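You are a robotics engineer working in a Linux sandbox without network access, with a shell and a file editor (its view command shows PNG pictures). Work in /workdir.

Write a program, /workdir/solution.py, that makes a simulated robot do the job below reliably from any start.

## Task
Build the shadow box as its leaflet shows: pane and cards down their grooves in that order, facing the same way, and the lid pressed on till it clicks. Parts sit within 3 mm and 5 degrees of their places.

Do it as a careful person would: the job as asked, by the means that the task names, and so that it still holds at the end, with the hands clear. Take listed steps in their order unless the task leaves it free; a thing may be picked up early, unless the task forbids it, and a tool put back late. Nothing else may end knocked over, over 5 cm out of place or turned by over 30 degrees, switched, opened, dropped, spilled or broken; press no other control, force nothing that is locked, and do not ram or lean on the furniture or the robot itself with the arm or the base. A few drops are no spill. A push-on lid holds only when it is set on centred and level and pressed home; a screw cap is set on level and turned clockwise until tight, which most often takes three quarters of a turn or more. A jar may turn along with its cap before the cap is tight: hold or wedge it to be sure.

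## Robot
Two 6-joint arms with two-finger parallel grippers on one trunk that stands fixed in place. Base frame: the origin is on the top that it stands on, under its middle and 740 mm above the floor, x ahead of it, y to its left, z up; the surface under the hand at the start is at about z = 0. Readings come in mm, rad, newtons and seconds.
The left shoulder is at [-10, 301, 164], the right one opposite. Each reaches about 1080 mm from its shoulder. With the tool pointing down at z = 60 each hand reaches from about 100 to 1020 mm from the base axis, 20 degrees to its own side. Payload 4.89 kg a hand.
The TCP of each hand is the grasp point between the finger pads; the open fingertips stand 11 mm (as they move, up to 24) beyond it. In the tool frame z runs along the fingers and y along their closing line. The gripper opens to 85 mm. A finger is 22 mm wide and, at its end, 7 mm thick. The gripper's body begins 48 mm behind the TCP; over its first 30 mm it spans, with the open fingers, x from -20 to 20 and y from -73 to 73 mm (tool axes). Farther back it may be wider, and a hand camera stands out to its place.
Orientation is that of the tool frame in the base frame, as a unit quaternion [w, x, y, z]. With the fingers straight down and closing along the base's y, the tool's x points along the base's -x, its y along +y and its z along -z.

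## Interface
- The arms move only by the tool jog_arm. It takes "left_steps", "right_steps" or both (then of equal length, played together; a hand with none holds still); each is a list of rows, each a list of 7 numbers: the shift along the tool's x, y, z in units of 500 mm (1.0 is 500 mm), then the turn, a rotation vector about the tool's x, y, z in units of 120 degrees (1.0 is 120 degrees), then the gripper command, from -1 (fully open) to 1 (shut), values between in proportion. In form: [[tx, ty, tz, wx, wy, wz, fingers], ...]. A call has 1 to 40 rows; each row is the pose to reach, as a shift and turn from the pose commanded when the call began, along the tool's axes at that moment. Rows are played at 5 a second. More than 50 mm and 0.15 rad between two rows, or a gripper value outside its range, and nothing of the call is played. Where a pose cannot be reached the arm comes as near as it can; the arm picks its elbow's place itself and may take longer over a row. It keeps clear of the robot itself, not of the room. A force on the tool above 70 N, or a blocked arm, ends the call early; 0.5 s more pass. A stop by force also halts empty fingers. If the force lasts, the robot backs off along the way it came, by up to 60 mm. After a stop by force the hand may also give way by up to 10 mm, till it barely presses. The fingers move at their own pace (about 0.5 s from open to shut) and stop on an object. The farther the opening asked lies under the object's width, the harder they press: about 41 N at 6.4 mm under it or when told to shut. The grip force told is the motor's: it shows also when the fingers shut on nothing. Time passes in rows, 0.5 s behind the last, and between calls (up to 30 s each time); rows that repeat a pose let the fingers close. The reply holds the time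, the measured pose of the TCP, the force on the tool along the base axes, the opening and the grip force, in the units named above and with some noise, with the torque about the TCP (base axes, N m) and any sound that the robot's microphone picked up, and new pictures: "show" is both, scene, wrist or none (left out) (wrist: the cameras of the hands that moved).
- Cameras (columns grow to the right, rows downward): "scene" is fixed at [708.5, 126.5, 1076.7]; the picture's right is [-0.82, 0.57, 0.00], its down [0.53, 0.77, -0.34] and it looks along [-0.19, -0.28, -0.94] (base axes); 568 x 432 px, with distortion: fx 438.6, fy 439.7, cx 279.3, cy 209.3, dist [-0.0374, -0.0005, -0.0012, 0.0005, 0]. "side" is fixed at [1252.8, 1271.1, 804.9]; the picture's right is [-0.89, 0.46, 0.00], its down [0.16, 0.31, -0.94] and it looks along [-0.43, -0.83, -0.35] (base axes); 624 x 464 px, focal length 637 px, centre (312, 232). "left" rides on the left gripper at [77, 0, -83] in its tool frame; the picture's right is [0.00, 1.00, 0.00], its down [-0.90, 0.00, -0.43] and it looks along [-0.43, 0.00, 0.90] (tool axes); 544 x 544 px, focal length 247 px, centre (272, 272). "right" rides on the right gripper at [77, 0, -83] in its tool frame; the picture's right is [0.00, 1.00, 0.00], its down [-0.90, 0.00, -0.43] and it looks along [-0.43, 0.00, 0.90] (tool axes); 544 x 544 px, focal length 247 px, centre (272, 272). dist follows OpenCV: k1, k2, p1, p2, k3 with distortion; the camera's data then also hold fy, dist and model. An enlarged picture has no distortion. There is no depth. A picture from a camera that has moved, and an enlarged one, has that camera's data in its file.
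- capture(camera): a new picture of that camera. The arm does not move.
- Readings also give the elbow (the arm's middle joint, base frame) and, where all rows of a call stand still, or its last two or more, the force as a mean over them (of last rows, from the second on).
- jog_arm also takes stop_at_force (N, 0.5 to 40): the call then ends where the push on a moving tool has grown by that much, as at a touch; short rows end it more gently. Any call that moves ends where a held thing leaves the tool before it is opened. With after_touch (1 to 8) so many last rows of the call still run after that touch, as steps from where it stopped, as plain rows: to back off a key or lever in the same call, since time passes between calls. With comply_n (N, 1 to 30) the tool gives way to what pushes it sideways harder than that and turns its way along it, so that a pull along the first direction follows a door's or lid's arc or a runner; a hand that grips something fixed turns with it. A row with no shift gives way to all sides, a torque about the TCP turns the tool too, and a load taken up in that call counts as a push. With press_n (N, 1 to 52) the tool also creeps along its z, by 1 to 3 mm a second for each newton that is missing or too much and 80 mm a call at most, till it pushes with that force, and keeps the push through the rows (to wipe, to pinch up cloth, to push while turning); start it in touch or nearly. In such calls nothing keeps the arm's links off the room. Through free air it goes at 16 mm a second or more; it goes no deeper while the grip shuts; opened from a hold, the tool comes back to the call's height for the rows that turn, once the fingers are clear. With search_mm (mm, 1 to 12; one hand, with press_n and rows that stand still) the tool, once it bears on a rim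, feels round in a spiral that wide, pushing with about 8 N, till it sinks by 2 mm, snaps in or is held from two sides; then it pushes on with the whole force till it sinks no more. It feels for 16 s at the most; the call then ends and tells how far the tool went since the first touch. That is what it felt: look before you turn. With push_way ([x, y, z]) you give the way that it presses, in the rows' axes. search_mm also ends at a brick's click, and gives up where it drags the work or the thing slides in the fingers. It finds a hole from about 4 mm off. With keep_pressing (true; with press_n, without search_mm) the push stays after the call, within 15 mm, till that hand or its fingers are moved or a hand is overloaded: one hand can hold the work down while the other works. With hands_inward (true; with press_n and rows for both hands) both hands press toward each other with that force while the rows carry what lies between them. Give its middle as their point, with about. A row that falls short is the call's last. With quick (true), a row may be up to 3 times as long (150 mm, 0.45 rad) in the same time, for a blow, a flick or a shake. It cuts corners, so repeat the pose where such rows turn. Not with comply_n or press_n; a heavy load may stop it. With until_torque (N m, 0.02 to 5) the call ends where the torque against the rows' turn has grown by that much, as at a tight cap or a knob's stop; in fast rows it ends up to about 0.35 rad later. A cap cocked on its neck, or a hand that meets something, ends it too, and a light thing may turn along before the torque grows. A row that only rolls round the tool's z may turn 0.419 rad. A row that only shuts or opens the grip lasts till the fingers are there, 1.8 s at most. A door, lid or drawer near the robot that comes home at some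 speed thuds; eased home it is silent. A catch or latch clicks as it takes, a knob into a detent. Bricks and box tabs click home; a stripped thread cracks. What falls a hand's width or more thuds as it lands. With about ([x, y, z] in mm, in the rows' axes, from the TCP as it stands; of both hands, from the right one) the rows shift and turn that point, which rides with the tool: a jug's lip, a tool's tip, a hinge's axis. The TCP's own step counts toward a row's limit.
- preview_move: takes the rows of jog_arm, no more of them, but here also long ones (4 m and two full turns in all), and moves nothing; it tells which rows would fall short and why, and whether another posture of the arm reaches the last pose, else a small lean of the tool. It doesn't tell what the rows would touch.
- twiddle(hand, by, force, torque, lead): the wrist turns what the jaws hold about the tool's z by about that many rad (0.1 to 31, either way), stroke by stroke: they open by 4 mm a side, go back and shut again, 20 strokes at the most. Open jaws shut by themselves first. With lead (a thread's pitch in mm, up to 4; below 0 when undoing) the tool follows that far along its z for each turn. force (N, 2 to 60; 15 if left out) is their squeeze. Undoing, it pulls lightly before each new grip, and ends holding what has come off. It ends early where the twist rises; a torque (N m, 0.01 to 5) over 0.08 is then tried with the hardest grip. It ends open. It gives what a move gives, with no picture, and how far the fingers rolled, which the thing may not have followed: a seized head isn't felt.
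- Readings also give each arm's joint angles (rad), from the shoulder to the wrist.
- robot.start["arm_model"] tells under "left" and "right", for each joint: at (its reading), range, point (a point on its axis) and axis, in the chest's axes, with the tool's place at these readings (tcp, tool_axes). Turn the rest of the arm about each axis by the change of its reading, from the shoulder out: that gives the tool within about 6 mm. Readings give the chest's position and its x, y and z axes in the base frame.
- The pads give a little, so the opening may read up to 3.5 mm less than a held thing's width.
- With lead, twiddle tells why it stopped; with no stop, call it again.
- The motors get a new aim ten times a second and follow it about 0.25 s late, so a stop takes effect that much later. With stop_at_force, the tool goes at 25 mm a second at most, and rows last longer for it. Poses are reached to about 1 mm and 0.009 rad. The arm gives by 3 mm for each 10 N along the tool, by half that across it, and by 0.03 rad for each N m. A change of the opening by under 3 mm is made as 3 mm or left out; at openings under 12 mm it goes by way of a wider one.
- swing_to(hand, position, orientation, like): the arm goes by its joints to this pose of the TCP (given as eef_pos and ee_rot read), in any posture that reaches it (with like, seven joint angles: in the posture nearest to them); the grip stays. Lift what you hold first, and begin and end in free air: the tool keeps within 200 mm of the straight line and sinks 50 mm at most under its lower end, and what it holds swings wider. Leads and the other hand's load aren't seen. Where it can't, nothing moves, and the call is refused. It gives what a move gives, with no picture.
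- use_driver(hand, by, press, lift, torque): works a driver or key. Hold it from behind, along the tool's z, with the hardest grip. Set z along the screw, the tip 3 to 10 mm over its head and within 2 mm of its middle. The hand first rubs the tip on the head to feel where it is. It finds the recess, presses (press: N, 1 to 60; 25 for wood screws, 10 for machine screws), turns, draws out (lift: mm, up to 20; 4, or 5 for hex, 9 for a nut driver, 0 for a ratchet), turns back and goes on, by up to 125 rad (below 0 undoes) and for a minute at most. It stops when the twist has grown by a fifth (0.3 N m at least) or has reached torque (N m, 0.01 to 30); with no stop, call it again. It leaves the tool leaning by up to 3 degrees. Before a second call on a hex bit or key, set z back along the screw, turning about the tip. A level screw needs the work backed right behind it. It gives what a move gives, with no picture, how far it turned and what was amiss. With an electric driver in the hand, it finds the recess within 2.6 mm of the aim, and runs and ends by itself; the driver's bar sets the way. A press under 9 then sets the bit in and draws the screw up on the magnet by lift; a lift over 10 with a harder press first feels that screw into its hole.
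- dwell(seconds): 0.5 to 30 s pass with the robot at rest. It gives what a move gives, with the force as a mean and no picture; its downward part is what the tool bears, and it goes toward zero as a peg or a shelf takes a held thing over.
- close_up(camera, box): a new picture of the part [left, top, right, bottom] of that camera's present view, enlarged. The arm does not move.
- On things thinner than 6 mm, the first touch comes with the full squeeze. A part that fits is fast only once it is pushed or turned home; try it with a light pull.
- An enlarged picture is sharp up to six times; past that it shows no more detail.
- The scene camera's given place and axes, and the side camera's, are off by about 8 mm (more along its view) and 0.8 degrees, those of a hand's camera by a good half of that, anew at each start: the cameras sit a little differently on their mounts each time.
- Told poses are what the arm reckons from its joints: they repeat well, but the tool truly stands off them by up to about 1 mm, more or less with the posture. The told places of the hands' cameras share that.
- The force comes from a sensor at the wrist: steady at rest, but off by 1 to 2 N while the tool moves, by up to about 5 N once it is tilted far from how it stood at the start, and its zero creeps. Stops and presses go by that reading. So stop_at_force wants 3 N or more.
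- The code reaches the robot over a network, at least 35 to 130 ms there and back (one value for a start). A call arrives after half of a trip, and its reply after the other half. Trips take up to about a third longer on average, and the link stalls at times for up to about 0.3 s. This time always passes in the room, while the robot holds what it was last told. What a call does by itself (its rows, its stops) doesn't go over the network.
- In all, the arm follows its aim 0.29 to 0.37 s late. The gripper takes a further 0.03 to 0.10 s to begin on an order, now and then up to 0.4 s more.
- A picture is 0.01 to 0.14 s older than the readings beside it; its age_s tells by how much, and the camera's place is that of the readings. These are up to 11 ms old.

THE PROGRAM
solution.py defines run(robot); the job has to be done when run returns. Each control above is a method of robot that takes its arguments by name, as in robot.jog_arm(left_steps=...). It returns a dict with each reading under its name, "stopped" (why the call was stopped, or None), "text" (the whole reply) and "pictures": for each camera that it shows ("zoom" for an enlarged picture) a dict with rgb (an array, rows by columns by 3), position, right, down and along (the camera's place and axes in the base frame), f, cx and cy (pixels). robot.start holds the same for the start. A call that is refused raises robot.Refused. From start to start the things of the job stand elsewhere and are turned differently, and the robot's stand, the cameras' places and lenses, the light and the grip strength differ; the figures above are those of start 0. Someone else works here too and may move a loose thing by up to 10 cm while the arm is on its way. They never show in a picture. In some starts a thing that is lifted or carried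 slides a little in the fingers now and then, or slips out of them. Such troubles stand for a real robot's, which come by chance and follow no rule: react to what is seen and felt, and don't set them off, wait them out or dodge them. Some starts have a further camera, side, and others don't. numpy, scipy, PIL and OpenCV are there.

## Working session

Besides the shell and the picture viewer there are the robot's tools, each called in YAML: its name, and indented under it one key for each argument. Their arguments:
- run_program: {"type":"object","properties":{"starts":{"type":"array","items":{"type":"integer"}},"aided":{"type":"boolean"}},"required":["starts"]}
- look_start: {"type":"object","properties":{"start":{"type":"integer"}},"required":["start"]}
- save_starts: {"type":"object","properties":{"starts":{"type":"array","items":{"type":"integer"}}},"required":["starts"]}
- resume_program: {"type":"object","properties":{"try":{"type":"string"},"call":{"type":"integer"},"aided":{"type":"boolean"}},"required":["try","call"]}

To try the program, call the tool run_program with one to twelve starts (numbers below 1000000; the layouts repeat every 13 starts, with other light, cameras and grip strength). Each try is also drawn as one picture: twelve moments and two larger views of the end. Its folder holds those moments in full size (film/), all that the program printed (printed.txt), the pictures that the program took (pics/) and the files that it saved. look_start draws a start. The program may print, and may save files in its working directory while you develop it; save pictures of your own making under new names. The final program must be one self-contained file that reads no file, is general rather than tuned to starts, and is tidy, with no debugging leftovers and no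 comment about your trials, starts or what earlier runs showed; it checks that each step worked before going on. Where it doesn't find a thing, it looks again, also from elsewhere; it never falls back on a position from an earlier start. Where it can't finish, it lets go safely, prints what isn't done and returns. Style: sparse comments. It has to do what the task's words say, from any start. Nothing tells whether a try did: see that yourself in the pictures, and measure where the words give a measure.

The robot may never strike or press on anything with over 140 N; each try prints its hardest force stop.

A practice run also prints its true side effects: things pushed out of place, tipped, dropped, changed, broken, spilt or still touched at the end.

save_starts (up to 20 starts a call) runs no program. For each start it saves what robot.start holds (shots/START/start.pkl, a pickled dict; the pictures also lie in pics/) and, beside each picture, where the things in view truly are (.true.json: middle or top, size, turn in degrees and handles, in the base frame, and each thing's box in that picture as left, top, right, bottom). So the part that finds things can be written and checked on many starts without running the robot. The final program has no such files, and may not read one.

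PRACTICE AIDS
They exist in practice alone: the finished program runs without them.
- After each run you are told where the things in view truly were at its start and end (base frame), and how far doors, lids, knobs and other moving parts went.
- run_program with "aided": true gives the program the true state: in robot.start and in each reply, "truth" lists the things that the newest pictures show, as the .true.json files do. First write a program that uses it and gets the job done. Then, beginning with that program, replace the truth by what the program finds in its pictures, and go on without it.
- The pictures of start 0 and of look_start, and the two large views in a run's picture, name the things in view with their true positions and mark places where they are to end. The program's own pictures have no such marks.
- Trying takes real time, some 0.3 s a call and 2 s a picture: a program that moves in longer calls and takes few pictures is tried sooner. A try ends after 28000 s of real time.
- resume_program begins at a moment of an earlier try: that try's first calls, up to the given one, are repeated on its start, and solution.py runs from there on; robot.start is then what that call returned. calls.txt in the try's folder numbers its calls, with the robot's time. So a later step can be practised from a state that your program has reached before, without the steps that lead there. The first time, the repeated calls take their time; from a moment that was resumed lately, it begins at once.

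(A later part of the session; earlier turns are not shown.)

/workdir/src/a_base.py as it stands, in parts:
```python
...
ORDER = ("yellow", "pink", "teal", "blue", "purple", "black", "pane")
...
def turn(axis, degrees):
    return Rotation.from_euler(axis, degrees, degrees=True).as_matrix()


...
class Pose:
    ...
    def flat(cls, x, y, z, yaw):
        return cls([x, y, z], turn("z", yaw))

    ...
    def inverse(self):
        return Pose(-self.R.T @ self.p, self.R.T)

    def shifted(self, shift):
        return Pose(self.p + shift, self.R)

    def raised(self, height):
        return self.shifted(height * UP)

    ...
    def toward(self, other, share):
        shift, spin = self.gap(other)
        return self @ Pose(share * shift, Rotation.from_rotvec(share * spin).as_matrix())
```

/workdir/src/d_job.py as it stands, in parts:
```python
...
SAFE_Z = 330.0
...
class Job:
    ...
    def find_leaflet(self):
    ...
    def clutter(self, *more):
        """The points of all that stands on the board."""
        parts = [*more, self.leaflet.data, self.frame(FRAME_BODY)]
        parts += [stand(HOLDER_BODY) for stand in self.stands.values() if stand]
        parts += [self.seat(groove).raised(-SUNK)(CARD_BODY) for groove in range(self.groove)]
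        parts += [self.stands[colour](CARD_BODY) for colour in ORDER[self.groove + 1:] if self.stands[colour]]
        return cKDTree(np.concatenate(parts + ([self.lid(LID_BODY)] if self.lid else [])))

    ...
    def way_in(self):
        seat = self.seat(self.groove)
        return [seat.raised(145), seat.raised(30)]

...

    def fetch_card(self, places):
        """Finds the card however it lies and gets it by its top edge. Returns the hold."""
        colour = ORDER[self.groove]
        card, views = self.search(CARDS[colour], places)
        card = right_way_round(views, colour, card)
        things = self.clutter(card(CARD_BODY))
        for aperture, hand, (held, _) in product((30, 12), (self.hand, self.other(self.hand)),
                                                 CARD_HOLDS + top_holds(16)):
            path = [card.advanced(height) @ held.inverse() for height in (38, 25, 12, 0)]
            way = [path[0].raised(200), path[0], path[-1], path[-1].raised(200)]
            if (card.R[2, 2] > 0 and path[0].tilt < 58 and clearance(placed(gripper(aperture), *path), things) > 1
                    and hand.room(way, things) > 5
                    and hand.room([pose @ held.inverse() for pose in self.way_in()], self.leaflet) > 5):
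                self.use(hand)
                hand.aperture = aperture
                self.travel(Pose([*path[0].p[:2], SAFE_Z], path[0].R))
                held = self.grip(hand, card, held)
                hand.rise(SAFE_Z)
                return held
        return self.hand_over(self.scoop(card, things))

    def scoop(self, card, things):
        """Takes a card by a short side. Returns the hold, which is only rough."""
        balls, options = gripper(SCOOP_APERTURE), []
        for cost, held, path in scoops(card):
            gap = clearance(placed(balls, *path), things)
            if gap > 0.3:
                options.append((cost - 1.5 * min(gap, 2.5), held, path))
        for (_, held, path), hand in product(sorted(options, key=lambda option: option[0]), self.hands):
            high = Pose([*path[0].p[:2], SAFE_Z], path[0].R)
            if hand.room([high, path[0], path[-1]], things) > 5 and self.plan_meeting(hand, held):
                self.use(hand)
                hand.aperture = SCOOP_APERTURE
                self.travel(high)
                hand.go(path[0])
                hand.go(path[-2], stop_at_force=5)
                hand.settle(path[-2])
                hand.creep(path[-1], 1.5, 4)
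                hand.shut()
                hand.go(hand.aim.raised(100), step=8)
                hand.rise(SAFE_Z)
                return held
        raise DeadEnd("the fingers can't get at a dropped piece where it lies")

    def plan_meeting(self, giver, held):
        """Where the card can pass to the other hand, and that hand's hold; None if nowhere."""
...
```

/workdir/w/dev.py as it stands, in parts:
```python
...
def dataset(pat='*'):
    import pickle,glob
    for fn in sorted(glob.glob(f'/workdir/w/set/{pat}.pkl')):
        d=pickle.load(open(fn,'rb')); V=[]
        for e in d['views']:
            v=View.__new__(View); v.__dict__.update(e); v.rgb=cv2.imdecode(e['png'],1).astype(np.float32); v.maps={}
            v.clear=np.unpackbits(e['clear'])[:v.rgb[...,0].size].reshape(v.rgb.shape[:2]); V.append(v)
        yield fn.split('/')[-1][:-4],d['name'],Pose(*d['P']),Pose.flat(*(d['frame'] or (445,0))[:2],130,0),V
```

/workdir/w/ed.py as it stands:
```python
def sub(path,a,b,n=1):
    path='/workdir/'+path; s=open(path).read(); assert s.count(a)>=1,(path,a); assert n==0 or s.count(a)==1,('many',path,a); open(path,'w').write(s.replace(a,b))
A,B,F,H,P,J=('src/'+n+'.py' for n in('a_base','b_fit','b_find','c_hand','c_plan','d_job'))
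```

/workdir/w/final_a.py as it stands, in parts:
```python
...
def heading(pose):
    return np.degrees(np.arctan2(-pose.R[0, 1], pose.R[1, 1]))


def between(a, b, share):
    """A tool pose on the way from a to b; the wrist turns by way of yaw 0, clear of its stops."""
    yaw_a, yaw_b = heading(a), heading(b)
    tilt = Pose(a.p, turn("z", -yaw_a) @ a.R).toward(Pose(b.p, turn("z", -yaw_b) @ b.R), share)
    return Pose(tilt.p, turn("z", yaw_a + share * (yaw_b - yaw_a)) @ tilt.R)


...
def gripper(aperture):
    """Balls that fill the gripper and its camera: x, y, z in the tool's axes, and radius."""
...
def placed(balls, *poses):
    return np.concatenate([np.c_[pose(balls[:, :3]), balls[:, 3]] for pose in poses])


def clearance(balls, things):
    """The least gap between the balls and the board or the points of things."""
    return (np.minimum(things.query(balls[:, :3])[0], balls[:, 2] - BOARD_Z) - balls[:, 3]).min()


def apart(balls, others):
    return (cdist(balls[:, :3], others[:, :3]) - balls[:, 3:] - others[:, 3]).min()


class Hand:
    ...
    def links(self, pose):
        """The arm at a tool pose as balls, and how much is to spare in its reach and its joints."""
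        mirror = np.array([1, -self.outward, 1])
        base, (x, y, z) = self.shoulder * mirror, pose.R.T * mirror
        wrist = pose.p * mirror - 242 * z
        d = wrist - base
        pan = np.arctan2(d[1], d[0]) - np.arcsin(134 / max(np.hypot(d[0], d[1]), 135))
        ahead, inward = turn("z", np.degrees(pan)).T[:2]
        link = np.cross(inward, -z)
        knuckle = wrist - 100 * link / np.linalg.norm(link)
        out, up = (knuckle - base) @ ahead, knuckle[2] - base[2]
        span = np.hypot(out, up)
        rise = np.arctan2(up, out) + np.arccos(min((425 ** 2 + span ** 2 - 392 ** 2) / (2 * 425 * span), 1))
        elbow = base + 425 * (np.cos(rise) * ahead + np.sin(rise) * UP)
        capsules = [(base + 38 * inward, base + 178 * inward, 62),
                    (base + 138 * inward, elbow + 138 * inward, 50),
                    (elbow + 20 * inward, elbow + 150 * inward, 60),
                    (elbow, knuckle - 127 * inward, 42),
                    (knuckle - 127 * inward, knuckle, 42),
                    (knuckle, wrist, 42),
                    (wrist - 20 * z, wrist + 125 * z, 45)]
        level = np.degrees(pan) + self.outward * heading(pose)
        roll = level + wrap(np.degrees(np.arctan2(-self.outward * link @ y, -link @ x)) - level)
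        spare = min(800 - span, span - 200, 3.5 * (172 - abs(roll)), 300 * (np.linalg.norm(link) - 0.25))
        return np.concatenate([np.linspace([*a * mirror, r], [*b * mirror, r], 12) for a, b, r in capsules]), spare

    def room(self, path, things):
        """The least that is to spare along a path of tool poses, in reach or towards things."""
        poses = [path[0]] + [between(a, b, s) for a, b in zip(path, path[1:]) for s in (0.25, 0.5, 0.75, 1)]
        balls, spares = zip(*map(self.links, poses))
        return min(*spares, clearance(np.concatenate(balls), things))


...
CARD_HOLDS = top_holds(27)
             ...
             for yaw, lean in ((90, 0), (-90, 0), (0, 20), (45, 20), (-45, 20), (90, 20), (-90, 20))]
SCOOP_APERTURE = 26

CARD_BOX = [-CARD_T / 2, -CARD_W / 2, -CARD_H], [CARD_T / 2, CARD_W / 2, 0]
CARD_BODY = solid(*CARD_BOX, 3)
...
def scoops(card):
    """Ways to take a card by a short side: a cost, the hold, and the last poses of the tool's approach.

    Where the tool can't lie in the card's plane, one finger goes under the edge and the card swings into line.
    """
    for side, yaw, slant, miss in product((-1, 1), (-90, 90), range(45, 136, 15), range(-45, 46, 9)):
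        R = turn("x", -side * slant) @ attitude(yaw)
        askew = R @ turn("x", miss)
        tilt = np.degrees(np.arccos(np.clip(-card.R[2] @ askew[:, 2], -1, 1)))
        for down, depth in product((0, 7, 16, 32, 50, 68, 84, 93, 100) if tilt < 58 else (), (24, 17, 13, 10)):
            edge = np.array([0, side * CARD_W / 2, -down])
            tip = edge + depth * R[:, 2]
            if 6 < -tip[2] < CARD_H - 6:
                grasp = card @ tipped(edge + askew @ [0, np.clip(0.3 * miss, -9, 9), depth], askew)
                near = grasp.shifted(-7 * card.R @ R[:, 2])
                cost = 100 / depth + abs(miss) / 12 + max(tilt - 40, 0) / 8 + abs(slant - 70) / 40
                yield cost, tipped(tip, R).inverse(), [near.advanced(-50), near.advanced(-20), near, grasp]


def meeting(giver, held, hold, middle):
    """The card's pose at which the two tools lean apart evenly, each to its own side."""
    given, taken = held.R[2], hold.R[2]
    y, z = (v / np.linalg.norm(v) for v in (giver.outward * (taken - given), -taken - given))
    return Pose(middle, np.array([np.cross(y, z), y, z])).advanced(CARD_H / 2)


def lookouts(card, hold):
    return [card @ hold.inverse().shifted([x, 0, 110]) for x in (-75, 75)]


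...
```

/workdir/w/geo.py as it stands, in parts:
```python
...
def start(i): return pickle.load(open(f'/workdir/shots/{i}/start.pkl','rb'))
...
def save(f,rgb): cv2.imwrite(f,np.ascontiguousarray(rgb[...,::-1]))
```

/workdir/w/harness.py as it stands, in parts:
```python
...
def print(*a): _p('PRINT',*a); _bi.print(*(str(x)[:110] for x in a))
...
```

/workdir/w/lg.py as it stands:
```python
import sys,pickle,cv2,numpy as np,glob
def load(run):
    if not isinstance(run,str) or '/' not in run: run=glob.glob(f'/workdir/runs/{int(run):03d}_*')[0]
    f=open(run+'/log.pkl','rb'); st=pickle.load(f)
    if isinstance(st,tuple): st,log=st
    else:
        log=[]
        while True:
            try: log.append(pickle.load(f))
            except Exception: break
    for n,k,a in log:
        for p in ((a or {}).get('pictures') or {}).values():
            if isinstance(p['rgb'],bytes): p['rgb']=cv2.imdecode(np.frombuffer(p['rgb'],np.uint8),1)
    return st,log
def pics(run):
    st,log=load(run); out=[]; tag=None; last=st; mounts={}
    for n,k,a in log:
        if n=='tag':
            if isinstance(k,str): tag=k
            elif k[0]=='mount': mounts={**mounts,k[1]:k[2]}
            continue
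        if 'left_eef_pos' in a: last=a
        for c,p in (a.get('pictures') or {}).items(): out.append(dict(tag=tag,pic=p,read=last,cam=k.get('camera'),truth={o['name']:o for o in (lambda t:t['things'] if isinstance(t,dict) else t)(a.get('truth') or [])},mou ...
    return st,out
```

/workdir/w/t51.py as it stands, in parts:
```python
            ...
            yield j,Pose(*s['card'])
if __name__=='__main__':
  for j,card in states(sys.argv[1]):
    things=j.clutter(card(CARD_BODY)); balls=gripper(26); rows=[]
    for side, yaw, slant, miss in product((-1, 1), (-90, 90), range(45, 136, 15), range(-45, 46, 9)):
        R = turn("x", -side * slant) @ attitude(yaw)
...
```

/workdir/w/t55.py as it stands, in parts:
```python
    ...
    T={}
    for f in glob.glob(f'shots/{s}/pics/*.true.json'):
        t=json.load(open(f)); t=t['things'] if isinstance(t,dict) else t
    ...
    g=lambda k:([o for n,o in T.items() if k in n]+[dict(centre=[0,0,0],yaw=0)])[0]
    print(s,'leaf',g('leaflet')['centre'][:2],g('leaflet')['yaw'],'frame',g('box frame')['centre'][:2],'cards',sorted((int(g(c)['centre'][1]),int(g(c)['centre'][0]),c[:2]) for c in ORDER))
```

```bash
cd /workdir && cp -r src src_v5 && cat > w/t56.py <<'E'
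"""planner coverage on synthetic toppled poses"""
from dev import *
import pickle,json,glob,os,dev
class Stop(Exception): pass
def layout(s):
    st=pickle.load(open(f'shots/{s}/start.pkl','rb')); T={}
    for f in glob.glob(f'shots/{s}/pics/*.true.json'):
        t=json.load(open(f)); t=t['things'] if isinstance(t,dict) else t
        for o in t: T[o['name']]=o
    g=lambda k:[o for n,o in T.items() if k in n][0]
    class R: start=st
    j=Job(R); fn=f'w/leaf{s}.npy'
    if not os.path.exists(fn): j.find_leaflet(); np.save(fn,j.leaflet.data)
    j.leaflet=cKDTree(np.load(fn))
    j.frame=Pose.flat(*g('box frame')['centre'][:2],130,0); j.lid=Pose.flat(*g('box lid')['centre'][:2],21,g('box lid')['yaw']-90)
    j.stands={c:Pose.flat(*g(c)['centre'][:2],109,0) for c in ORDER}; j.hand=j.hands[0]
    return j
def toppled(j,name,way):
    """pose after landing on its blocks and toppling along way"""
    s=j.stands[name]; g=ORDER.index(name); foot=np.array([s.p[0]-way*1.5,s.p[1],26.0])
    near=sorted((way*(o.p[0]-s.p[0]),c) for c,o in j.stands.items() if c!=name and abs(o.p[1]-s.p[1])<30 and 0<way*(o.p[0]-s.p[0])<108)
    if near and ORDER.index(near[0][1])>g:
        d=near[0][0]+0.5; kind='lean' if d<95 else 'flat+'
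        a=np.degrees(np.arcsin(min(d/100,1)))
        if d>=100: foot[0]-=way*(100-d+1); foot[0]=s.p[0]+way*(near[0][0]-102)
    elif near: a=90; kind='flat'; foot[0]-=way*8
    else: a=100.3; kind='slope'; foot[2]=28
    R=turn('y',way*a); return kind,Pose(foot+100*R[:,2],R)
def plan(j,name,card):
    j.groove=ORDER.index(name); out={}
    j.search=lambda *a:(card,None); dev.right_way_round=lambda v,c,k:k
    def use(h): j.hand=h
    j.use=use
    def trav(goal,hand=None):
        L=sys._getframe(1); who=L.f_code.co_name; L=L.f_locals
        if who=='fetch_card': out['t']=f"direct {j.hand.side} {L['aperture']} tilt {goal.tilt:.0f}"
        else:
            held=L['held']; tip=held.inverse()([0,0,24]); g=L['path'][-1]; P=L['path']
            dense=[a.toward(b,s) for a,b in zip(P,P[1:]) for s in np.linspace(0,1,12)]+[P[0].raised(h) for h in range(0,120,6)]
            gap=clearance(placed(gripper(SCOOP_APERTURE),*dense),L['things']); other=clearance(placed(gripper(SCOOP_APERTURE),*dense),j.clutter())
            out['t']=f"scoop {j.hand.side:5s} tip {tip[1]:.0f},{tip[2]:.0f} slant {held.tilt if held.R[2,2]<0 else 180-held.tilt:.0f} miss {np.degrees(np.arcsin(g.R[:,2]@card.R[:,0])):.0f} tilt {g.tilt:.0f} z {g.R[:,2]} gap {gap:.1f} others {other:.1f}"
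        raise Stop
    j.travel=trav
    try: j.fetch_card([])
    except Stop: return out['t']
    except (Trouble,DeadEnd) as e: return 'NONE'
if __name__=='__main__':
    kinds=sys.argv[1].split(',') if len(sys.argv)>1 else None; bad=0; n=0
    for s in (map(int,sys.argv[2].split(',')) if len(sys.argv)>2 else range(13)):
        j=layout(s); L=j.leaflet.data; print('##',s,'leaflet y',round(L[:,1].mean()),'x',round(L[:,0].mean()),'frame y',j.frame.p[1])
        for name in ORDER:
            for way in (1,-1):
                kind,card=toppled(j,name,way)
                if kinds and kinds!=['all'] and kind not in kinds: continue
                t0=time.process_time(); r=plan(j,name,card); bad+=r=='NONE'; n+=1
                print(f'  {name:6s} {way:2d} {kind:5s} {r} {time.process_time()-t0:.1f}s')
    print(bad,'of',n)
E
python3 - <<'E'
import sys; sys.path.insert(0,'/workdir/w')
from ed import *
sub(H,"                    (knuckle, wrist, 42),","                    (knuckle + 0.22 * (knuckle - wrist), wrist, 42),")
E
PYTHONPATH=$PYTHONPATH:w python3 w/t56.py all > w/cov0.txt; grep -c NONE w/cov0.txt; grep '##\|NONE\|lean\|of' w/cov0.txt | cut -c1-150
```

```text
3
## 0 leaflet y -20 x 197 frame y -50.0
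  yellow  1 lean  scoop right tip -47,-56 slant 75 miss 36 tilt 54 z [ 0.19  0.78 -0.59] gap 2.3 others 20.1 2.0s
  teal    1 lean  scoop left  tip 58,-44 slant 45 miss 9 tilt 58 z [-0.48 -0.7  -0.53] gap 3.5 others 3.5 2.0s
  blue   -1 lean  scoop right tip 49,-62 slant 60 miss -27 tilt 51 z [ 0.08 -0.77 -0.63] gap 2.1 others 8.0 2.1s
## 1 leaflet y -114 x 205 frame y -50.0
  yellow  1 lean  scoop right tip 54,-54 slant 75 miss 45 tilt 48 z [ 0.28 -0.68 -0.67] gap 2.6 others 5.2 3.0s
  teal    1 lean  scoop left  tip 63,-7 slant 45 miss 45 tilt 30 z [ 0.   -0.5  -0.87] gap 0.7 others 0.7 6.2s
  blue   -1 lean  scoop right tip 49,-80 slant 60 miss -27 tilt 51 z [ 0.08 -0.77 -0.63] gap 2.0 others 10.4 2.0s
  black  -1 flat  NONE 10.7s
## 2 leaflet y -114 x 206 frame y -100.0
  yellow  1 lean  scoop right tip 47,-74 slant 75 miss 36 tilt 54 z [ 0.19 -0.78 -0.59] gap 2.3 others 10.3 1.8s
  teal    1 lean  scoop left  tip 58,-44 slant 45 miss 9 tilt 58 z [-0.48 -0.7  -0.53] gap 3.8 others 3.8 1.9s
  blue   -1 lean  scoop right tip 49,-80 slant 60 miss -27 tilt 51 z [ 0.08 -0.77 -0.63] gap 2.0 others 10.4 2.1s
  black  -1 flat  NONE 11.7s
## 3 leaflet y -2 x 195 frame y 100.0
  yellow  1 lean  scoop right tip -53,-67 slant 45 miss 18 tilt 49 z [-0.35  0.67 -0.65] gap 4.2 others 6.9 1.3s
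  teal    1 lean  scoop right tip -53,-67 slant 45 miss 18 tilt 50 z [-0.37  0.67 -0.64] gap 4.2 others 7.3 1.3s
  blue   -1 lean  scoop right tip -53,-67 slant 45 miss -18 tilt 49 z [ 0.35  0.67 -0.65] gap 4.2 others 6.9 1.5s
## 4 leaflet y 76 x 212 frame y 50.0
  yellow  1 lean  scoop right tip -53,-67 slant 45 miss 18 tilt 49 z [-0.35  0.67 -0.65] gap 4.2 others 6.0 1.3s
  teal    1 lean  scoop right tip -53,-67 slant 45 miss 18 tilt 50 z [-0.37  0.67 -0.64] gap 4.2 others 7.3 1.2s
  blue   -1 lean  scoop right tip -53,-49 slant 45 miss -18 tilt 49 z [ 0.35  0.67 -0.65] gap 2.7 others 2.7 1.4s
## 5 leaflet y 11 x 185 frame y 100.0
  yellow  1 lean  scoop right tip -53,-49 slant 45 miss 18 tilt 49 z [-0.35  0.67 -0.65] gap 2.7 others 2.7 1.4s
  teal    1 lean  scoop right tip -53,-67 slant 45 miss 18 tilt 50 z [-0.37  0.67 -0.64] gap 4.2 others 7.3 1.2s
  blue   -1 lean  scoop right tip -53,-67 slant 45 miss -18 tilt 49 z [ 0.35  0.67 -0.65] gap 4.2 others 6.0 1.5s
## 6 leaflet y -15 x 203 frame y 0.0
  yellow  1 lean  scoop right tip 47,-74 slant 75 miss 36 tilt 54 z [ 0.19 -0.78 -0.59] gap 2.3 others 5.2 1.9s
  teal    1 lean  scoop left  tip 63,-7 slant 45 miss 45 tilt 30 z [ 0.   -0.5  -0.87] gap 0.7 others 0.7 6.8s
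  blue   -1 lean  scoop right tip 49,-80 slant 60 miss -27 tilt 51 z [ 0.08 -0.77 -0.63] gap 2.0 others 10.4 2.0s
## 7 leaflet y -1 x 182 frame y -50.0
  yellow  1 lean  scoop right tip -49,-44 slant 60 miss 18 tilt 58 z [-0.19  0.82 -0.53] gap 5.4 others 6.8 1.4s
  teal    1 lean  scoop right tip -47,-74 slant 75 miss 36 tilt 53 z [ 0.17  0.78 -0.6 ] gap 2.3 others 10.4 1.5s
  blue   -1 lean  scoop right tip 49,-80 slant 60 miss -27 tilt 51 z [ 0.08 -0.77 -0.63] gap 2.0 others 10.4 1.9s
## 8 leaflet y 105 x 206 frame y 50.0
  yellow  1 lean  scoop right tip -53,-67 slant 45 miss 18 tilt 49 z [-0.35  0.67 -0.65] gap 4.2 others 6.9 1.3s
  teal    1 lean  scoop right tip -53,-67 slant 45 miss 18 tilt 50 z [-0.37  0.67 -0.64] gap 4.2 others 7.3 1.2s
  blue   -1 lean  scoop right tip -53,-67 slant 45 miss -18 tilt 49 z [ 0.35  0.67 -0.65] gap 4.2 others 6.9 1.9s
## 9 leaflet y -38 x 190 frame y 0.0
  yellow  1 lean  scoop right tip 47,-90 slant 75 miss 36 tilt 54 z [ 0.19 -0.78 -0.59] gap 1.2 others 1.2 3.0s
  teal    1 lean  scoop left  tip 58,-44 slant 45 miss 9 tilt 58 z [-0.48 -0.7  -0.53] gap 3.5 others 3.5 1.9s
  blue   -1 lean  scoop left  tip 47,-38 slant 75 miss -36 tilt 54 z [-0.19 -0.78 -0.59] gap 2.3 others 5.8 2.7s
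## 10 leaflet y 27 x 195 frame y 100.0
  yellow  1 lean  scoop right tip -53,-49 slant 45 miss 18 tilt 49 z [-0.35  0.67 -0.65] gap 2.7 others 2.7 1.4s
  teal    1 lean  scoop right tip -53,-49 slant 45 miss 18 tilt 50 z [-0.37  0.67 -0.64] gap 2.9 others 2.9 1.2s
  blue   -1 lean  scoop right tip -53,-67 slant 45 miss -18 tilt 49 z [ 0.35  0.67 -0.65] gap 4.2 others 6.0 1.6s
## 11 leaflet y -56 x 204 frame y 50.0
  yellow  1 lean  scoop right tip 47,-74 slant 75 miss 36 tilt 54 z [ 0.2  -0.78 -0.59] gap 2.3 others 5.6 2.4s
  teal    1 lean  scoop left  tip 63,-7 slant 45 miss 45 tilt 30 z [-0.01 -0.5  -0.87] gap 0.4 others 0.4 5.5s
  blue   -1 lean  scoop right tip 49,-62 slant 60 miss -27 tilt 51 z [ 0.07 -0.77 -0.63] gap 2.1 others 3.4 1.9s
## 12 leaflet y -74 x 195 frame y -100.0
  yellow  1 lean  scoop right tip 47,-74 slant 75 miss 36 tilt 54 z [ 0.19 -0.78 -0.59] gap 2.3 others 4.9 2.2s
  teal    1 lean  scoop left  tip 61,-9 slant 45 miss 45 tilt 30 z [ 0.   -0.5  -0.87] gap 0.7 others 0.7 5.0s
  blue   -1 lean  scoop right tip 49,-62 slant 60 miss -27 tilt 51 z [ 0.08 -0.77 -0.63] gap 2.1 others 2.9 1.9s
  black  -1 flat  NONE 11.6s
3 of 182
```

```bash
cd /workdir && python3 - <<'E'
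import sys; sys.path.insert(0,'/workdir/w')
from ed import *
sub(P,"range(45, 136, 15), range(-45, 46, 9)):","SLANTS, range(-45, 46, 9)):")
sub(P,"SCOOP_APERTURE = 26\n","SCOOP_APERTURE = 26\nSLANTS = (22, 30, 38, 45, 60, 75, 90, 105, 120, 135, 150)\n")
sub(P,"if tilt < 58 else ()","if tilt < 66 else ()")
sub(J,"""        balls, options = gripper(SCOOP_APERTURE), []
        for cost, held, path in scoops(card):
            gap = clearance(placed(balls, *path), things)
            if gap > 0.3:
                options.append((cost - 1.5 * min(gap, 2.5), held, path))
""","""        balls, others, options = gripper(SCOOP_APERTURE), self.clutter(), []
        for cost, held, path in scoops(card):
            swept = placed(balls, *path)
            gap = clearance(swept, things)
            if gap > 0.3:
                options.append((cost - 1.5 * min(gap, 2.5) - min(clearance(swept, others), 5), held, path))
""")
E
PYTHONPATH=$PYTHONPATH:w python3 w/t56.py all 1,2,6,11,12 > w/cov1.txt; cut -c1-150 w/cov1.txt
```

```text
## 1 leaflet y -114 x 205 frame y -50.0
  yellow  1 lean  scoop right tip 54,-54 slant 75 miss 45 tilt 48 z [ 0.28 -0.68 -0.67] gap 2.6 others 5.2 6.2s
  yellow -1 slope scoop left  tip 60,-90 slant 105 miss -45 tilt 43 z [-0.05 -0.68 -0.73] gap 2.1 others 2.1 2.6s
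  pink    1 flat+ scoop left  tip 60,-71 slant 75 miss 45 tilt 45 z [-0.18 -0.68 -0.71] gap 2.2 others 2.4 3.6s
  pink   -1 slope scoop left  tip 59,-94 slant 120 miss -36 tilt 49 z [-0.29 -0.7  -0.65] gap 1.5 others 1.5 4.7s
  teal    1 lean  scoop left  tip 62,-42 slant 38 miss 9 tilt 55 z [-0.54 -0.61 -0.58] gap 2.4 others 2.4 9.7s
  teal   -1 flat  scoop left  tip 60,-53 slant 75 miss -45 tilt 45 z [ 0.18 -0.68 -0.71] gap 2.2 others 2.4 3.7s
  blue    1 slope scoop left  tip 60,-93 slant 90 miss 45 tilt 46 z [-0.13 -0.71 -0.7 ] gap 2.1 others 2.1 4.2s
  blue   -1 lean  scoop right tip 49,-80 slant 60 miss -27 tilt 51 z [ 0.08 -0.77 -0.63] gap 2.0 others 10.4 4.8s
  purple  1 flat+ scoop left  tip -54,-36 slant 75 miss 36 tilt 53 z [-0.15  0.78 -0.61] gap 2.6 others 4.3 3.2s
  purple -1 flat  scoop left  tip 60,-71 slant 75 miss -45 tilt 45 z [ 0.18 -0.68 -0.71] gap 2.2 others 2.4 4.1s
  black   1 flat  scoop right tip 60,-71 slant 75 miss 45 tilt 45 z [-0.18 -0.68 -0.71] gap 2.2 others 2.4 4.0s
  black  -1 flat  NONE 14.7s
  pane    1 slope scoop left  tip 59,-94 slant 120 miss 36 tilt 49 z [ 0.29 -0.7  -0.65] gap 1.5 others 1.5 7.2s
  pane   -1 flat  scoop left  tip 60,-71 slant 75 miss -45 tilt 45 z [ 0.18 -0.68 -0.71] gap 2.2 others 2.4 5.1s
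## 2 leaflet y -114 x 206 frame y -100.0
  yellow  1 lean  scoop right tip 47,-74 slant 75 miss 36 tilt 54 z [ 0.19 -0.78 -0.59] gap 2.3 others 10.3 4.6s
  yellow -1 slope scoop left  tip 60,-90 slant 105 miss -45 tilt 43 z [-0.05 -0.68 -0.73] gap 2.1 others 2.1 3.2s
  pink    1 flat+ scoop left  tip 60,-71 slant 75 miss 45 tilt 45 z [-0.18 -0.68 -0.71] gap 2.2 others 2.4 3.2s
  pink   -1 slope scoop left  tip 59,-94 slant 120 miss -36 tilt 49 z [-0.29 -0.7  -0.65] gap 1.5 others 1.5 4.1s
  teal    1 lean  scoop left  tip 60,-45 slant 38 miss 18 tilt 47 z [-0.43 -0.59 -0.69] gap 3.4 others 3.9 5.3s
  teal   -1 flat  scoop left  tip 60,-53 slant 75 miss -45 tilt 45 z [ 0.18 -0.68 -0.71] gap 2.2 others 2.4 3.4s
  blue    1 slope scoop right tip 59,-94 slant 120 miss 45 tilt 41 z [ 0.22 -0.61 -0.76] gap 1.3 others 1.3 4.3s
  blue   -1 lean  scoop right tip 49,-80 slant 60 miss -27 tilt 51 z [ 0.08 -0.77 -0.63] gap 2.0 others 10.4 5.2s
  purple  1 flat+ scoop left  tip 60,-71 slant 75 miss 45 tilt 45 z [-0.18 -0.68 -0.71] gap 2.2 others 2.4 3.7s
  purple -1 flat  scoop left  tip 60,-71 slant 75 miss -45 tilt 45 z [ 0.18 -0.68 -0.71] gap 2.2 others 2.4 4.2s
  black   1 flat  scoop left  tip 60,-10 slant 75 miss 45 tilt 45 z [-0.18 -0.68 -0.71] gap 2.2 others 2.4 4.3s
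  black  -1 flat  NONE 15.9s
  pane    1 slope scoop right tip 65,-91 slant 150 miss 45 tilt 36 z [ 0.48 -0.35 -0.81] gap 3.3 others 4.0 4.1s
  pane   -1 flat  scoop left  tip 60,-71 slant 75 miss -45 tilt 45 z [ 0.18 -0.68 -0.71] gap 2.2 others 2.4 4.4s
## 6 leaflet y -15 x 203 frame y 0.0
  yellow  1 lean  scoop right tip 47,-74 slant 75 miss 36 tilt 54 z [ 0.19 -0.78 -0.59] gap 2.3 others 5.2 4.8s
  yellow -1 slope scoop left  tip 60,-90 slant 105 miss -45 tilt 43 z [-0.05 -0.68 -0.73] gap 2.1 others 2.1 2.7s
  pink    1 flat+ scoop left  tip 60,-71 slant 75 miss 45 tilt 45 z [-0.18 -0.68 -0.71] gap 2.2 others 2.4 3.4s
  pink   -1 slope scoop left  tip 63,-93 slant 135 miss -45 tilt 38 z [-0.37 -0.5  -0.79] gap 3.3 others 3.8 2.0s
  teal    1 lean  scoop left  tip 62,-42 slant 38 miss 9 tilt 55 z [-0.54 -0.61 -0.58] gap 2.4 others 2.4 10.6s
  teal   -1 flat  scoop right tip 60,-19 slant 75 miss -45 tilt 45 z [ 0.18 -0.68 -0.71] gap 2.2 others 2.4 3.3s
  blue    1 slope scoop left  tip 60,-93 slant 90 miss 45 tilt 46 z [-0.13 -0.71 -0.7 ] gap 2.1 others 2.1 4.0s
  blue   -1 lean  scoop right tip 49,-80 slant 60 miss -27 tilt 51 z [ 0.08 -0.77 -0.63] gap 2.0 others 10.4 5.0s
  purple  1 flat+ scoop left  tip 54,-36 slant 75 miss 36 tilt 53 z [-0.15 -0.78 -0.61] gap 2.6 others 4.3 3.4s
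  purple -1 flat  scoop left  tip 60,-71 slant 75 miss -45 tilt 45 z [ 0.18 -0.68 -0.71] gap 2.2 others 2.4 3.8s
  black   1 flat  scoop right tip 60,-71 slant 75 miss 45 tilt 45 z [-0.18 -0.68 -0.71] gap 2.2 others 2.4 4.1s
  black  -1 flat  scoop left  tip -66,-9 slant 22 miss -45 tilt 45 z [ 0.66  0.26 -0.71] gap 2.4 others 2.4 6.0s
  pane    1 slope scoop left  tip 63,-93 slant 135 miss 45 tilt 38 z [ 0.37 -0.5  -0.79] gap 3.3 others 3.8 3.3s
  pane   -1 flat  scoop left  tip 60,-71 slant 75 miss -45 tilt 45 z [ 0.18 -0.68 -0.71] gap 2.2 others 2.4 4.7s
## 11 leaflet y -56 x 204 frame y 50.0
  yellow  1 lean  scoop right tip 47,-74 slant 75 miss 36 tilt 54 z [ 0.2  -0.78 -0.59] gap 2.3 others 5.6 5.5s
  yellow -1 slope scoop left  tip 60,-90 slant 105 miss -45 tilt 43 z [-0.05 -0.68 -0.73] gap 2.1 others 2.1 2.2s
  pink    1 flat+ scoop left  tip 60,-71 slant 75 miss 45 tilt 45 z [-0.18 -0.68 -0.71] gap 2.2 others 2.4 3.7s
  pink   -1 slope scoop left  tip 59,-94 slant 120 miss -36 tilt 49 z [-0.29 -0.7  -0.65] gap 1.5 others 1.5 4.3s
  teal    1 lean  scoop left  tip 60,-45 slant 38 miss 9 tilt 55 z [-0.55 -0.61 -0.57] gap 2.0 others 2.0 8.3s
  teal   -1 flat  scoop right tip 60,-19 slant 75 miss -45 tilt 45 z [ 0.18 -0.68 -0.71] gap 2.2 others 2.4 3.9s
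  blue    1 slope scoop right tip 61,-91 slant 135 miss 45 tilt 38 z [ 0.37 -0.5  -0.79] gap 1.4 others 1.4 3.9s
  blue   -1 lean  scoop right tip 49,-80 slant 60 miss -27 tilt 51 z [ 0.07 -0.77 -0.63] gap 2.0 others 10.7 5.4s
  purple  1 flat+ scoop left  tip 54,-36 slant 75 miss 36 tilt 53 z [-0.15 -0.78 -0.61] gap 2.6 others 4.3 3.3s
  purple -1 flat  scoop left  tip 60,-71 slant 75 miss -45 tilt 45 z [ 0.18 -0.68 -0.71] gap 2.2 others 2.4 4.6s
  black   1 flat  scoop left  tip 60,-10 slant 75 miss 45 tilt 45 z [-0.18 -0.68 -0.71] gap 2.2 others 2.4 4.5s
  black  -1 flat  scoop left  tip -64,-8 slant 38 miss -45 tilt 45 z [ 0.56  0.44 -0.71] gap 2.4 others 2.4 5.5s
  pane    1 slope scoop left  tip 59,-94 slant 120 miss 36 tilt 49 z [ 0.29 -0.7  -0.65] gap 1.5 others 1.5 7.2s
  pane   -1 flat  scoop left  tip 60,-71 slant 75 miss -45 tilt 45 z [ 0.18 -0.68 -0.71] gap 2.2 others 2.4 5.2s
## 12 leaflet y -74 x 195 frame y -100.0
  yellow  1 lean  scoop right tip 47,-74 slant 75 miss 36 tilt 54 z [ 0.19 -0.78 -0.59] gap 2.3 others 4.9 5.7s
  yellow -1 slope scoop left  tip 60,-90 slant 105 miss -45 tilt 43 z [-0.05 -0.68 -0.73] gap 2.1 others 2.1 3.1s
  pink    1 flat+ scoop left  tip 60,-71 slant 75 miss 45 tilt 45 z [-0.18 -0.68 -0.71] gap 2.2 others 2.4 3.7s
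  pink   -1 slope scoop left  tip 60,-90 slant 105 miss -45 tilt 43 z [-0.05 -0.68 -0.73] gap 2.1 others 2.1 5.0s
  teal    1 lean  scoop left  tip 60,-45 slant 38 miss 9 tilt 55 z [-0.54 -0.61 -0.58] gap 0.2 others 0.2 7.1s
  teal   -1 flat  scoop right tip 60,-10 slant 75 miss -45 tilt 45 z [ 0.18 -0.68 -0.71] gap 2.2 others 2.4 3.7s
  blue    1 slope scoop left  tip 60,-93 slant 90 miss 45 tilt 46 z [-0.13 -0.71 -0.7 ] gap 2.1 others 2.1 4.1s
  blue   -1 lean  scoop left  tip 46,-50 slant 90 miss -36 tilt 62 z [-0.36 -0.81 -0.47] gap 3.6 others 18.7 7.5s
  purple  1 flat+ scoop left  tip 54,-36 slant 75 miss 36 tilt 53 z [-0.15 -0.78 -0.61] gap 2.6 others 4.3 3.6s
  purple -1 flat  scoop left  tip 60,-71 slant 75 miss -45 tilt 45 z [ 0.18 -0.68 -0.71] gap 2.2 others 2.4 4.5s
  black   1 flat  scoop left  tip 60,-10 slant 75 miss 45 tilt 45 z [-0.18 -0.68 -0.71] gap 2.2 others 2.4 4.2s
  black  -1 flat  NONE 15.5s
  pane    1 slope scoop right tip 65,-91 slant 150 miss 36 tilt 45 z [ 0.58 -0.4  -0.7 ] gap 3.2 others 3.8 4.6s
  pane   -1 flat  scoop left  tip 60,-71 slant 75 miss -45 tilt 45 z [ 0.18 -0.68 -0.71] gap 2.2 others 2.4 4.9s
3 of 70
```

```bash
cd /workdir && cat > w/t57.py <<'E'
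from t56 import *
s,name,way=int(sys.argv[1]),sys.argv[2],int(sys.argv[3])
j=layout(s); kind,card=toppled(j,name,way); j.groove=ORDER.index(name)
things=j.clutter(card(CARD_BODY)); balls=gripper(26); rows=[]
def why(h,path):
    poses = [path[0]] + [between(a, b, s) for a, b in zip(path, path[1:]) for s in (0.25, 0.5, 0.75, 1)]
    out=[]
    for pose in poses:
        b,sp=h.links(pose); d,i=things.query(b[:,:3]); g=np.minimum(d,b[:,2]-9)-b[:,3]; out.append([*g.reshape(7,12).min(1),sp])
    m=np.min(out,0); return int(m.argmin()),round(m.min())
seen={}
for cost,held,path in scoops(card):
    gap=clearance(placed(balls,*path),things)
    if gap>0.3:
        g=path[-1]; key=tuple(g.R[:,2].round(2))+(tuple(g.R[:,0].round(1)),)
        high = Pose([*path[0].p[:2], SAFE_Z], path[0].R)
        w=[why(h,[high,path[0],path[-1]]) for h in j.hands]
        if key not in seen or max(x[1] for x in w)>max(x[1] for x in seen[key][2]): seen[key]=(round(gap,1),held.inverse()([0,0,24]).round(),w,held)
for k,v in sorted(seen.items(),key=lambda kv:-max(x[1] for x in kv[1][2]))[:25]:
    print(np.array(k[:3]),np.array(k[3]),*v[:3],[bool(j.plan_meeting(h,v[3])) for h in j.hands])
E
PYTHONPATH=$PYTHONPATH:w python3 w/t57.py 1 black -1; echo;  PYTHONPATH=$PYTHONPATH:w python3 w/t57.py 12 black -1
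```

```text
[-0.57 -0.57 -0.59] [ 0.7 -0.7 -0. ] 1.0 [  0.  63. -86.] [(6, 45), (1, -30)] [False, True]
[-0.57 -0.57 -0.59] [-0.7  0.7 -0. ] 2.4 [  0.  63. -93.] [(6, 44), (1, -33)] [False, True]
[-0.5  -0.5  -0.71] [ 0.7 -0.7 -0. ] 2.4 [  0.  63. -93.] [(7, 41), (1, -18)] [False, True]
[-0.35 -0.61 -0.71] [ 0.9 -0.5 -0. ] 0.6 [  0.  61. -79.] [(7, -32), (1, 3)] [True, True]
[-0.4  -0.7  -0.59] [ 0.9 -0.5 -0. ] 0.7 [  0.  59. -78.] [(7, -21), (1, -8)] [True, True]
[-0.61 -0.35 -0.71] [ 0.5 -0.9 -0. ] 0.8 [  0.  65. -84.] [(7, -8), (1, -27)] [False, True]
[-0.61 -0.35 -0.71] [-0.5  0.9 -0. ] 0.8 [  0.  65. -84.] [(7, -8), (1, -27)] [False, True]
[ 0.5  -0.5  -0.71] [-0.7 -0.7 -0. ] 0.8 [  0.  63. -14.] [(5, -24), (5, -16)] [True, True]
[ 0.66  0.26 -0.71] [-0.4  0.9 -0. ] 2.4 [  0. -66.  -9.] [(7, -19), (7, -166)] [True, True]
[-0.7  -0.4  -0.59] [ 0.5 -0.9 -0. ] 0.7 [  0.  64. -82.] [(7, -19), (1, -44)] [False, True]
[-0.7  -0.4  -0.59] [-0.5  0.9 -0. ] 0.7 [  0.  64. -82.] [(7, -19), (1, -44)] [False, True]
[ 0.56 -0.44 -0.71] [-0.6 -0.8 -0. ] 0.7 [  0.  64. -15.] [(5, -36), (5, -35)] [True, True]
[ 0.75  0.3  -0.59] [-0.4  0.9 -0. ] 0.7 [  0. -65. -19.] [(5, -37), (2, -240)] [True, True]
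[-0.61  0.35 -0.71] [-0.5 -0.9 -0. ] 0.8 [  0. -65. -84.] [(7, -273), (1, -38)] [False, True]
[-0.61  0.35 -0.71] [ 0.5  0.9 -0. ] 0.8 [  0. -65. -84.] [(7, -273), (1, -38)] [False, True]
[ 0.61 -0.35 -0.71] [-0.5 -0.9 -0. ] 0.8 [  0.  65. -16.] [(5, -39), (4, -38)] [True, True]
[ 0.7  -0.4  -0.59] [-0.5 -0.9 -0. ] 1.0 [  0.  65. -16.] [(5, -39), (4, -38)] [True, True]
[ 0.57 -0.57 -0.59] [-0.7 -0.7 -0. ] 0.7 [  0.  61. -16.] [(5, -38), (5, -38)] [True, True]
[ 0.75 -0.3  -0.59] [ 0.4  0.9 -0. ] 0.7 [  0.  65. -12.] [(4, -41), (5, -39)] [True, True]
[ 0.66 -0.26 -0.71] [ 0.4  0.9 -0. ] 2.4 [ 0. 66. -9.] [(4, -39), (4, -39)] [True, True]
[ 0.7  -0.4  -0.59] [ 0.5  0.9 -0. ] 1.9 [ 0. 65. -9.] [(4, -41), (4, -39)] [True, True]
[ 0.66 -0.26 -0.71] [-0.4 -0.9 -0. ] 2.4 [ 0. 66. -9.] [(4, -39), (4, -39)] [True, True]
[ 0.75 -0.3  -0.59] [-0.4 -0.9 -0. ] 0.7 [  0.  65. -12.] [(4, -41), (5, -39)] [True, True]
[ 0.64 -0.5  -0.59] [-0.6 -0.8 -0. ] 2.4 [ 0. 64. -8.] [(5, -41), (4, -39)] [True, True]
[-0.7   0.4  -0.59] [-0.5 -0.9 -0. ] 0.7 [  0. -64. -82.] [(7, -303), (1, -42)] [False, True]

[-0.57 -0.57 -0.59] [ 0.7 -0.7 -0. ] 0.7 [  0.  61. -84.] [(1, 32), (1, -37)] [False, True]
[-0.57 -0.57 -0.59] [-0.7  0.7 -0. ] 1.0 [  0.  63. -86.] [(7, 32), (1, -37)] [False, True]
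[-0.5  -0.5  -0.71] [ 0.7 -0.7 -0. ] 0.8 [  0.  63. -86.] [(7, 29), (1, -22)] [False, True]
[-0.18 -0.68 -0.71] [ 1.  -0.3 -0. ] 2.0 [  0.  60. -90.] [(7, -118), (1, 3)] [True, True]
[-0.21 -0.78 -0.59] [ 1.  -0.3 -0. ] 0.7 [  0.  57. -90.] [(7, -123), (1, -5)] [True, True]
[-0.35 -0.61 -0.71] [ 0.9 -0.5 -0. ] 0.6 [  0.  61. -79.] [(7, -45), (1, -7)] [False, True]
[-0.4  -0.7  -0.59] [ 0.9 -0.5 -0. ] 0.7 [  0.  59. -78.] [(7, -36), (1, -19)] [False, True]
[ 0.4   0.7  -0.59] [-0.9  0.5 -0. ] 0.7 [  0. -59.  -6.] [(7, -226), (0, -20)] [True, True]
[-0.57  0.57 -0.59] [-0.7 -0.7 -0. ] 0.7 [  0. -61. -84.] [(7, -357), (1, -25)] [False, True]
[-0.57  0.57 -0.59] [ 0.7  0.7 -0. ] 0.7 [  0. -61. -84.] [(7, -357), (1, -25)] [False, True]
[ 0.56 -0.44 -0.71] [-0.6 -0.8 -0. ] 2.4 [ 0. 64. -8.] [(5, -25), (5, -36)] [True, True]
[-0.61 -0.35 -0.71] [ 0.5 -0.9 -0. ] 0.8 [  0.  65. -84.] [(7, -32), (1, -28)] [False, True]
[-0.61 -0.35 -0.71] [-0.5  0.9 -0. ] 0.8 [  0.  65. -84.] [(7, -32), (1, -28)] [False, True]
[ 0.61 -0.35 -0.71] [-0.5 -0.9 -0. ] 0.8 [  0.  65. -16.] [(5, -30), (5, -40)] [True, True]
[-0.5   0.5  -0.71] [-0.7 -0.7 -0. ] 0.8 [  0. -63. -86.] [(7, -324), (1, -31)] [False, True]
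[-0.5   0.5  -0.71] [ 0.7  0.7 -0. ] 0.8 [  0. -63. -86.] [(7, -324), (1, -31)] [False, True]
[-0.7   0.4  -0.59] [-0.5 -0.9 -0. ] 0.7 [  0. -64. -82.] [(7, -335), (1, -32)] [False, True]
[-0.7   0.4  -0.59] [ 0.5  0.9 -0. ] 0.7 [  0. -64. -82.] [(7, -335), (1, -32)] [False, True]
[-0.7  -0.4  -0.59] [ 0.5 -0.9 -0. ] 0.7 [  0.  64. -82.] [(7, -42), (1, -33)] [False, True]
[-0.7  -0.4  -0.59] [-0.5  0.9 -0. ] 0.7 [  0.  64. -82.] [(7, -42), (1, -33)] [False, True]
[-0.35  0.61 -0.71] [-0.9 -0.5 -0. ] 1.6 [  0. -61. -88.] [(7, -331), (0, -34)] [False, True]
[-0.35  0.61 -0.71] [ 0.9  0.5 -0. ] 1.6 [  0. -61. -88.] [(7, -331), (0, -34)] [False, True]
[-0.61  0.35 -0.71] [-0.5 -0.9 -0. ] 0.8 [  0. -65. -84.] [(7, -305), (1, -35)] [False, True]
[-0.61  0.35 -0.71] [ 0.5  0.9 -0. ] 0.8 [  0. -65. -84.] [(7, -305), (1, -35)] [False, True]
[ 0.21  0.78 -0.59] [-1.   0.3 -0. ] 2.4 [  0. -60. -10.] [(7, -276), (0, -37)] [True, True]
```

```bash
cd /workdir && cat > w/t58.py <<'E'
from t56 import *
s,name,way=int(sys.argv[1]),sys.argv[2],int(sys.argv[3])
j=layout(s); kind,card=toppled(j,name,way); j.groove=ORDER.index(name)
for cost,held,path in scoops(card):
    g=path[-1]
    if np.allclose(g.R[:,2],[-0.5,-0.5,-0.71],atol=0.02) and g.R[0,0]>0 and -held.inverse()([0,0,24])[2]>85: break
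giver,taker=j.hands
print('way in',[round(taker.room([pose @ hold.inverse() for pose in j.way_in()],j.leaflet)) for hold,_ in CARD_HOLDS])
for (hold,cost),middle,yaw in product(CARD_HOLDS,([480, 0, 270], [540, 0, 300], [560, 0, 380],[460,0,380]),(0,-30,30)):
    card=meeting(giver,held,hold,middle); m=Pose(middle,turn('z',yaw)); card=m@card.shifted(-np.array(middle))
    giving, taking = card @ held.inverse(), [*lookouts(card, hold), card @ hold.inverse()]
    own = np.r_[placed(gripper(30), giving), giver.links(giving)[0]]
    gap = min(apart(own, np.r_[placed(gripper(30), pose), taker.links(pose)[0]]) for pose in taking)
    r=(round(gap),round(giver.room([giving],j.leaflet)),round(taker.room(taking,j.leaflet)),round(taker.room(taking+[pose @ hold.inverse() for pose in j.way_in()],j.leaflet)))
    if min(r)>-15: print(cost,round(heading(hold.inverse())),middle,yaw,round(giving.tilt),r)
E
PYTHONPATH=$PYTHONPATH:w python3 w/t58.py 1 black -1; echo;  PYTHONPATH=$PYTHONPATH:w python3 w/t58.py 12 black -1
```

```text
way in [60, 68, 53, 68, 50, 67]
0 90 [480, 0, 270] 0 72 (80, 17, -8, -8)
0 90 [480, 0, 270] -30 72 (80, 73, 1, 1)
0 90 [540, 0, 300] -30 72 (80, 72, 5, 5)
0 90 [560, 0, 380] -30 72 (80, 64, 10, 10)
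0 90 [460, 0, 380] 0 72 (80, 18, 2, 2)
0 90 [460, 0, 380] -30 72 (80, 73, 6, 6)
0 -90 [480, 0, 270] 0 62 (77, 64, -3, -3)
0 -90 [480, 0, 270] -30 62 (77, 93, 13, 13)
0 -90 [540, 0, 300] 0 62 (77, 64, -14, -14)
0 -90 [540, 0, 300] -30 62 (77, 93, 14, 14)
0 -90 [560, 0, 380] -30 62 (77, 66, 17, 17)
0 -90 [460, 0, 380] 0 62 (77, 64, 5, 5)
0 -90 [460, 0, 380] -30 62 (77, 93, 11, 11)
3 90 [480, 0, 270] 0 77 (81, -5, -10, -10)
3 90 [480, 0, 270] -30 77 (81, 45, -6, -6)
3 90 [540, 0, 300] -30 77 (81, 45, 0, 0)
3 90 [560, 0, 380] -30 77 (81, 45, 6, 6)
3 90 [460, 0, 380] 0 77 (81, -4, -10, -10)
3 90 [460, 0, 380] -30 77 (81, 45, 6, 6)
3 -90 [480, 0, 270] 0 57 (76, 86, -1, -1)
3 -90 [480, 0, 270] -30 57 (76, 93, 17, 17)
3 -90 [540, 0, 300] 0 57 (76, 86, -12, -12)
3 -90 [540, 0, 300] -30 57 (76, 93, 18, 18)
3 -90 [560, 0, 380] 0 57 (76, 86, -14, -14)
3 -90 [560, 0, 380] -30 57 (76, 65, 20, 20)
3 -90 [460, 0, 380] 0 57 (76, 86, 8, 8)
3 -90 [460, 0, 380] -30 57 (76, 93, 15, 15)
8 90 [540, 0, 300] -30 77 (99, 45, -5, -5)
8 90 [560, 0, 380] -30 77 (99, 45, 2, 2)
8 90 [460, 0, 380] 0 77 (99, -4, -10, -10)
8 90 [460, 0, 380] -30 77 (99, 45, -3, -3)
8 -90 [480, 0, 270] 0 57 (60, 86, 2, 2)
8 -90 [480, 0, 270] -30 57 (60, 93, 20, 20)
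8 -90 [540, 0, 300] 0 57 (60, 86, -10, -10)
8 -90 [540, 0, 300] -30 57 (60, 93, 21, 21)
8 -90 [560, 0, 380] 0 57 (60, 86, -13, -13)
8 -90 [560, 0, 380] -30 57 (60, 65, 21, 21)
8 -90 [460, 0, 380] 0 57 (60, 86, 9, 9)
8 -90 [460, 0, 380] -30 57 (60, 93, 18, 18)

way in [46, 56, 38, 58, 34, 59]
0 90 [480, 0, 270] -30 72 (80, 73, 1, 1)
0 90 [540, 0, 300] -30 72 (80, 72, -2, -2)
0 90 [560, 0, 380] -30 72 (80, 64, 2, 2)
0 90 [460, 0, 380] 0 72 (80, 18, -7, -7)
0 90 [460, 0, 380] -30 72 (80, 73, -2, -2)
0 -90 [480, 0, 270] 0 62 (77, 64, -12, -12)
0 -90 [480, 0, 270] -30 62 (77, 92, 5, 5)
0 -90 [540, 0, 300] -30 62 (77, 92, 6, 6)
0 -90 [560, 0, 380] -30 62 (77, 66, 8, 8)
0 -90 [460, 0, 380] 0 62 (77, 64, -3, -3)
0 -90 [460, 0, 380] -30 62 (77, 93, 3, 3)
3 90 [480, 0, 270] -30 77 (81, 45, -6, -6)
3 90 [540, 0, 300] -30 77 (81, 45, -8, -8)
3 90 [560, 0, 380] -30 77 (81, 45, -2, -2)
3 90 [460, 0, 380] 0 77 (81, -4, -10, -10)
3 90 [460, 0, 380] -30 77 (81, 45, -3, -3)
3 -90 [480, 0, 270] 0 57 (76, 86, -9, -9)
3 -90 [480, 0, 270] -30 57 (76, 93, 9, 9)
3 -90 [540, 0, 300] -30 57 (76, 93, 10, 10)
3 -90 [560, 0, 380] -30 57 (76, 65, 11, 11)
3 -90 [460, 0, 380] 0 57 (76, 86, 0, 0)
3 -90 [460, 0, 380] -30 57 (76, 93, 7, 7)
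8 90 [540, 0, 300] -30 77 (99, 45, -13, -13)
8 90 [560, 0, 380] -30 77 (99, 45, -6, -6)
8 90 [460, 0, 380] 0 77 (99, -4, -14, -14)
8 90 [460, 0, 380] -30 77 (99, 45, -10, -10)
8 -90 [480, 0, 270] 0 57 (60, 86, -6, -6)
8 -90 [480, 0, 270] -30 57 (60, 93, 12, 12)
8 -90 [540, 0, 300] -30 57 (60, 93, 12, 12)
8 -90 [560, 0, 380] -30 57 (60, 65, 13, 13)
8 -90 [460, 0, 380] 0 57 (60, 86, 1, 1)
8 -90 [460, 0, 380] -30 57 (60, 93, 10, 10)
```

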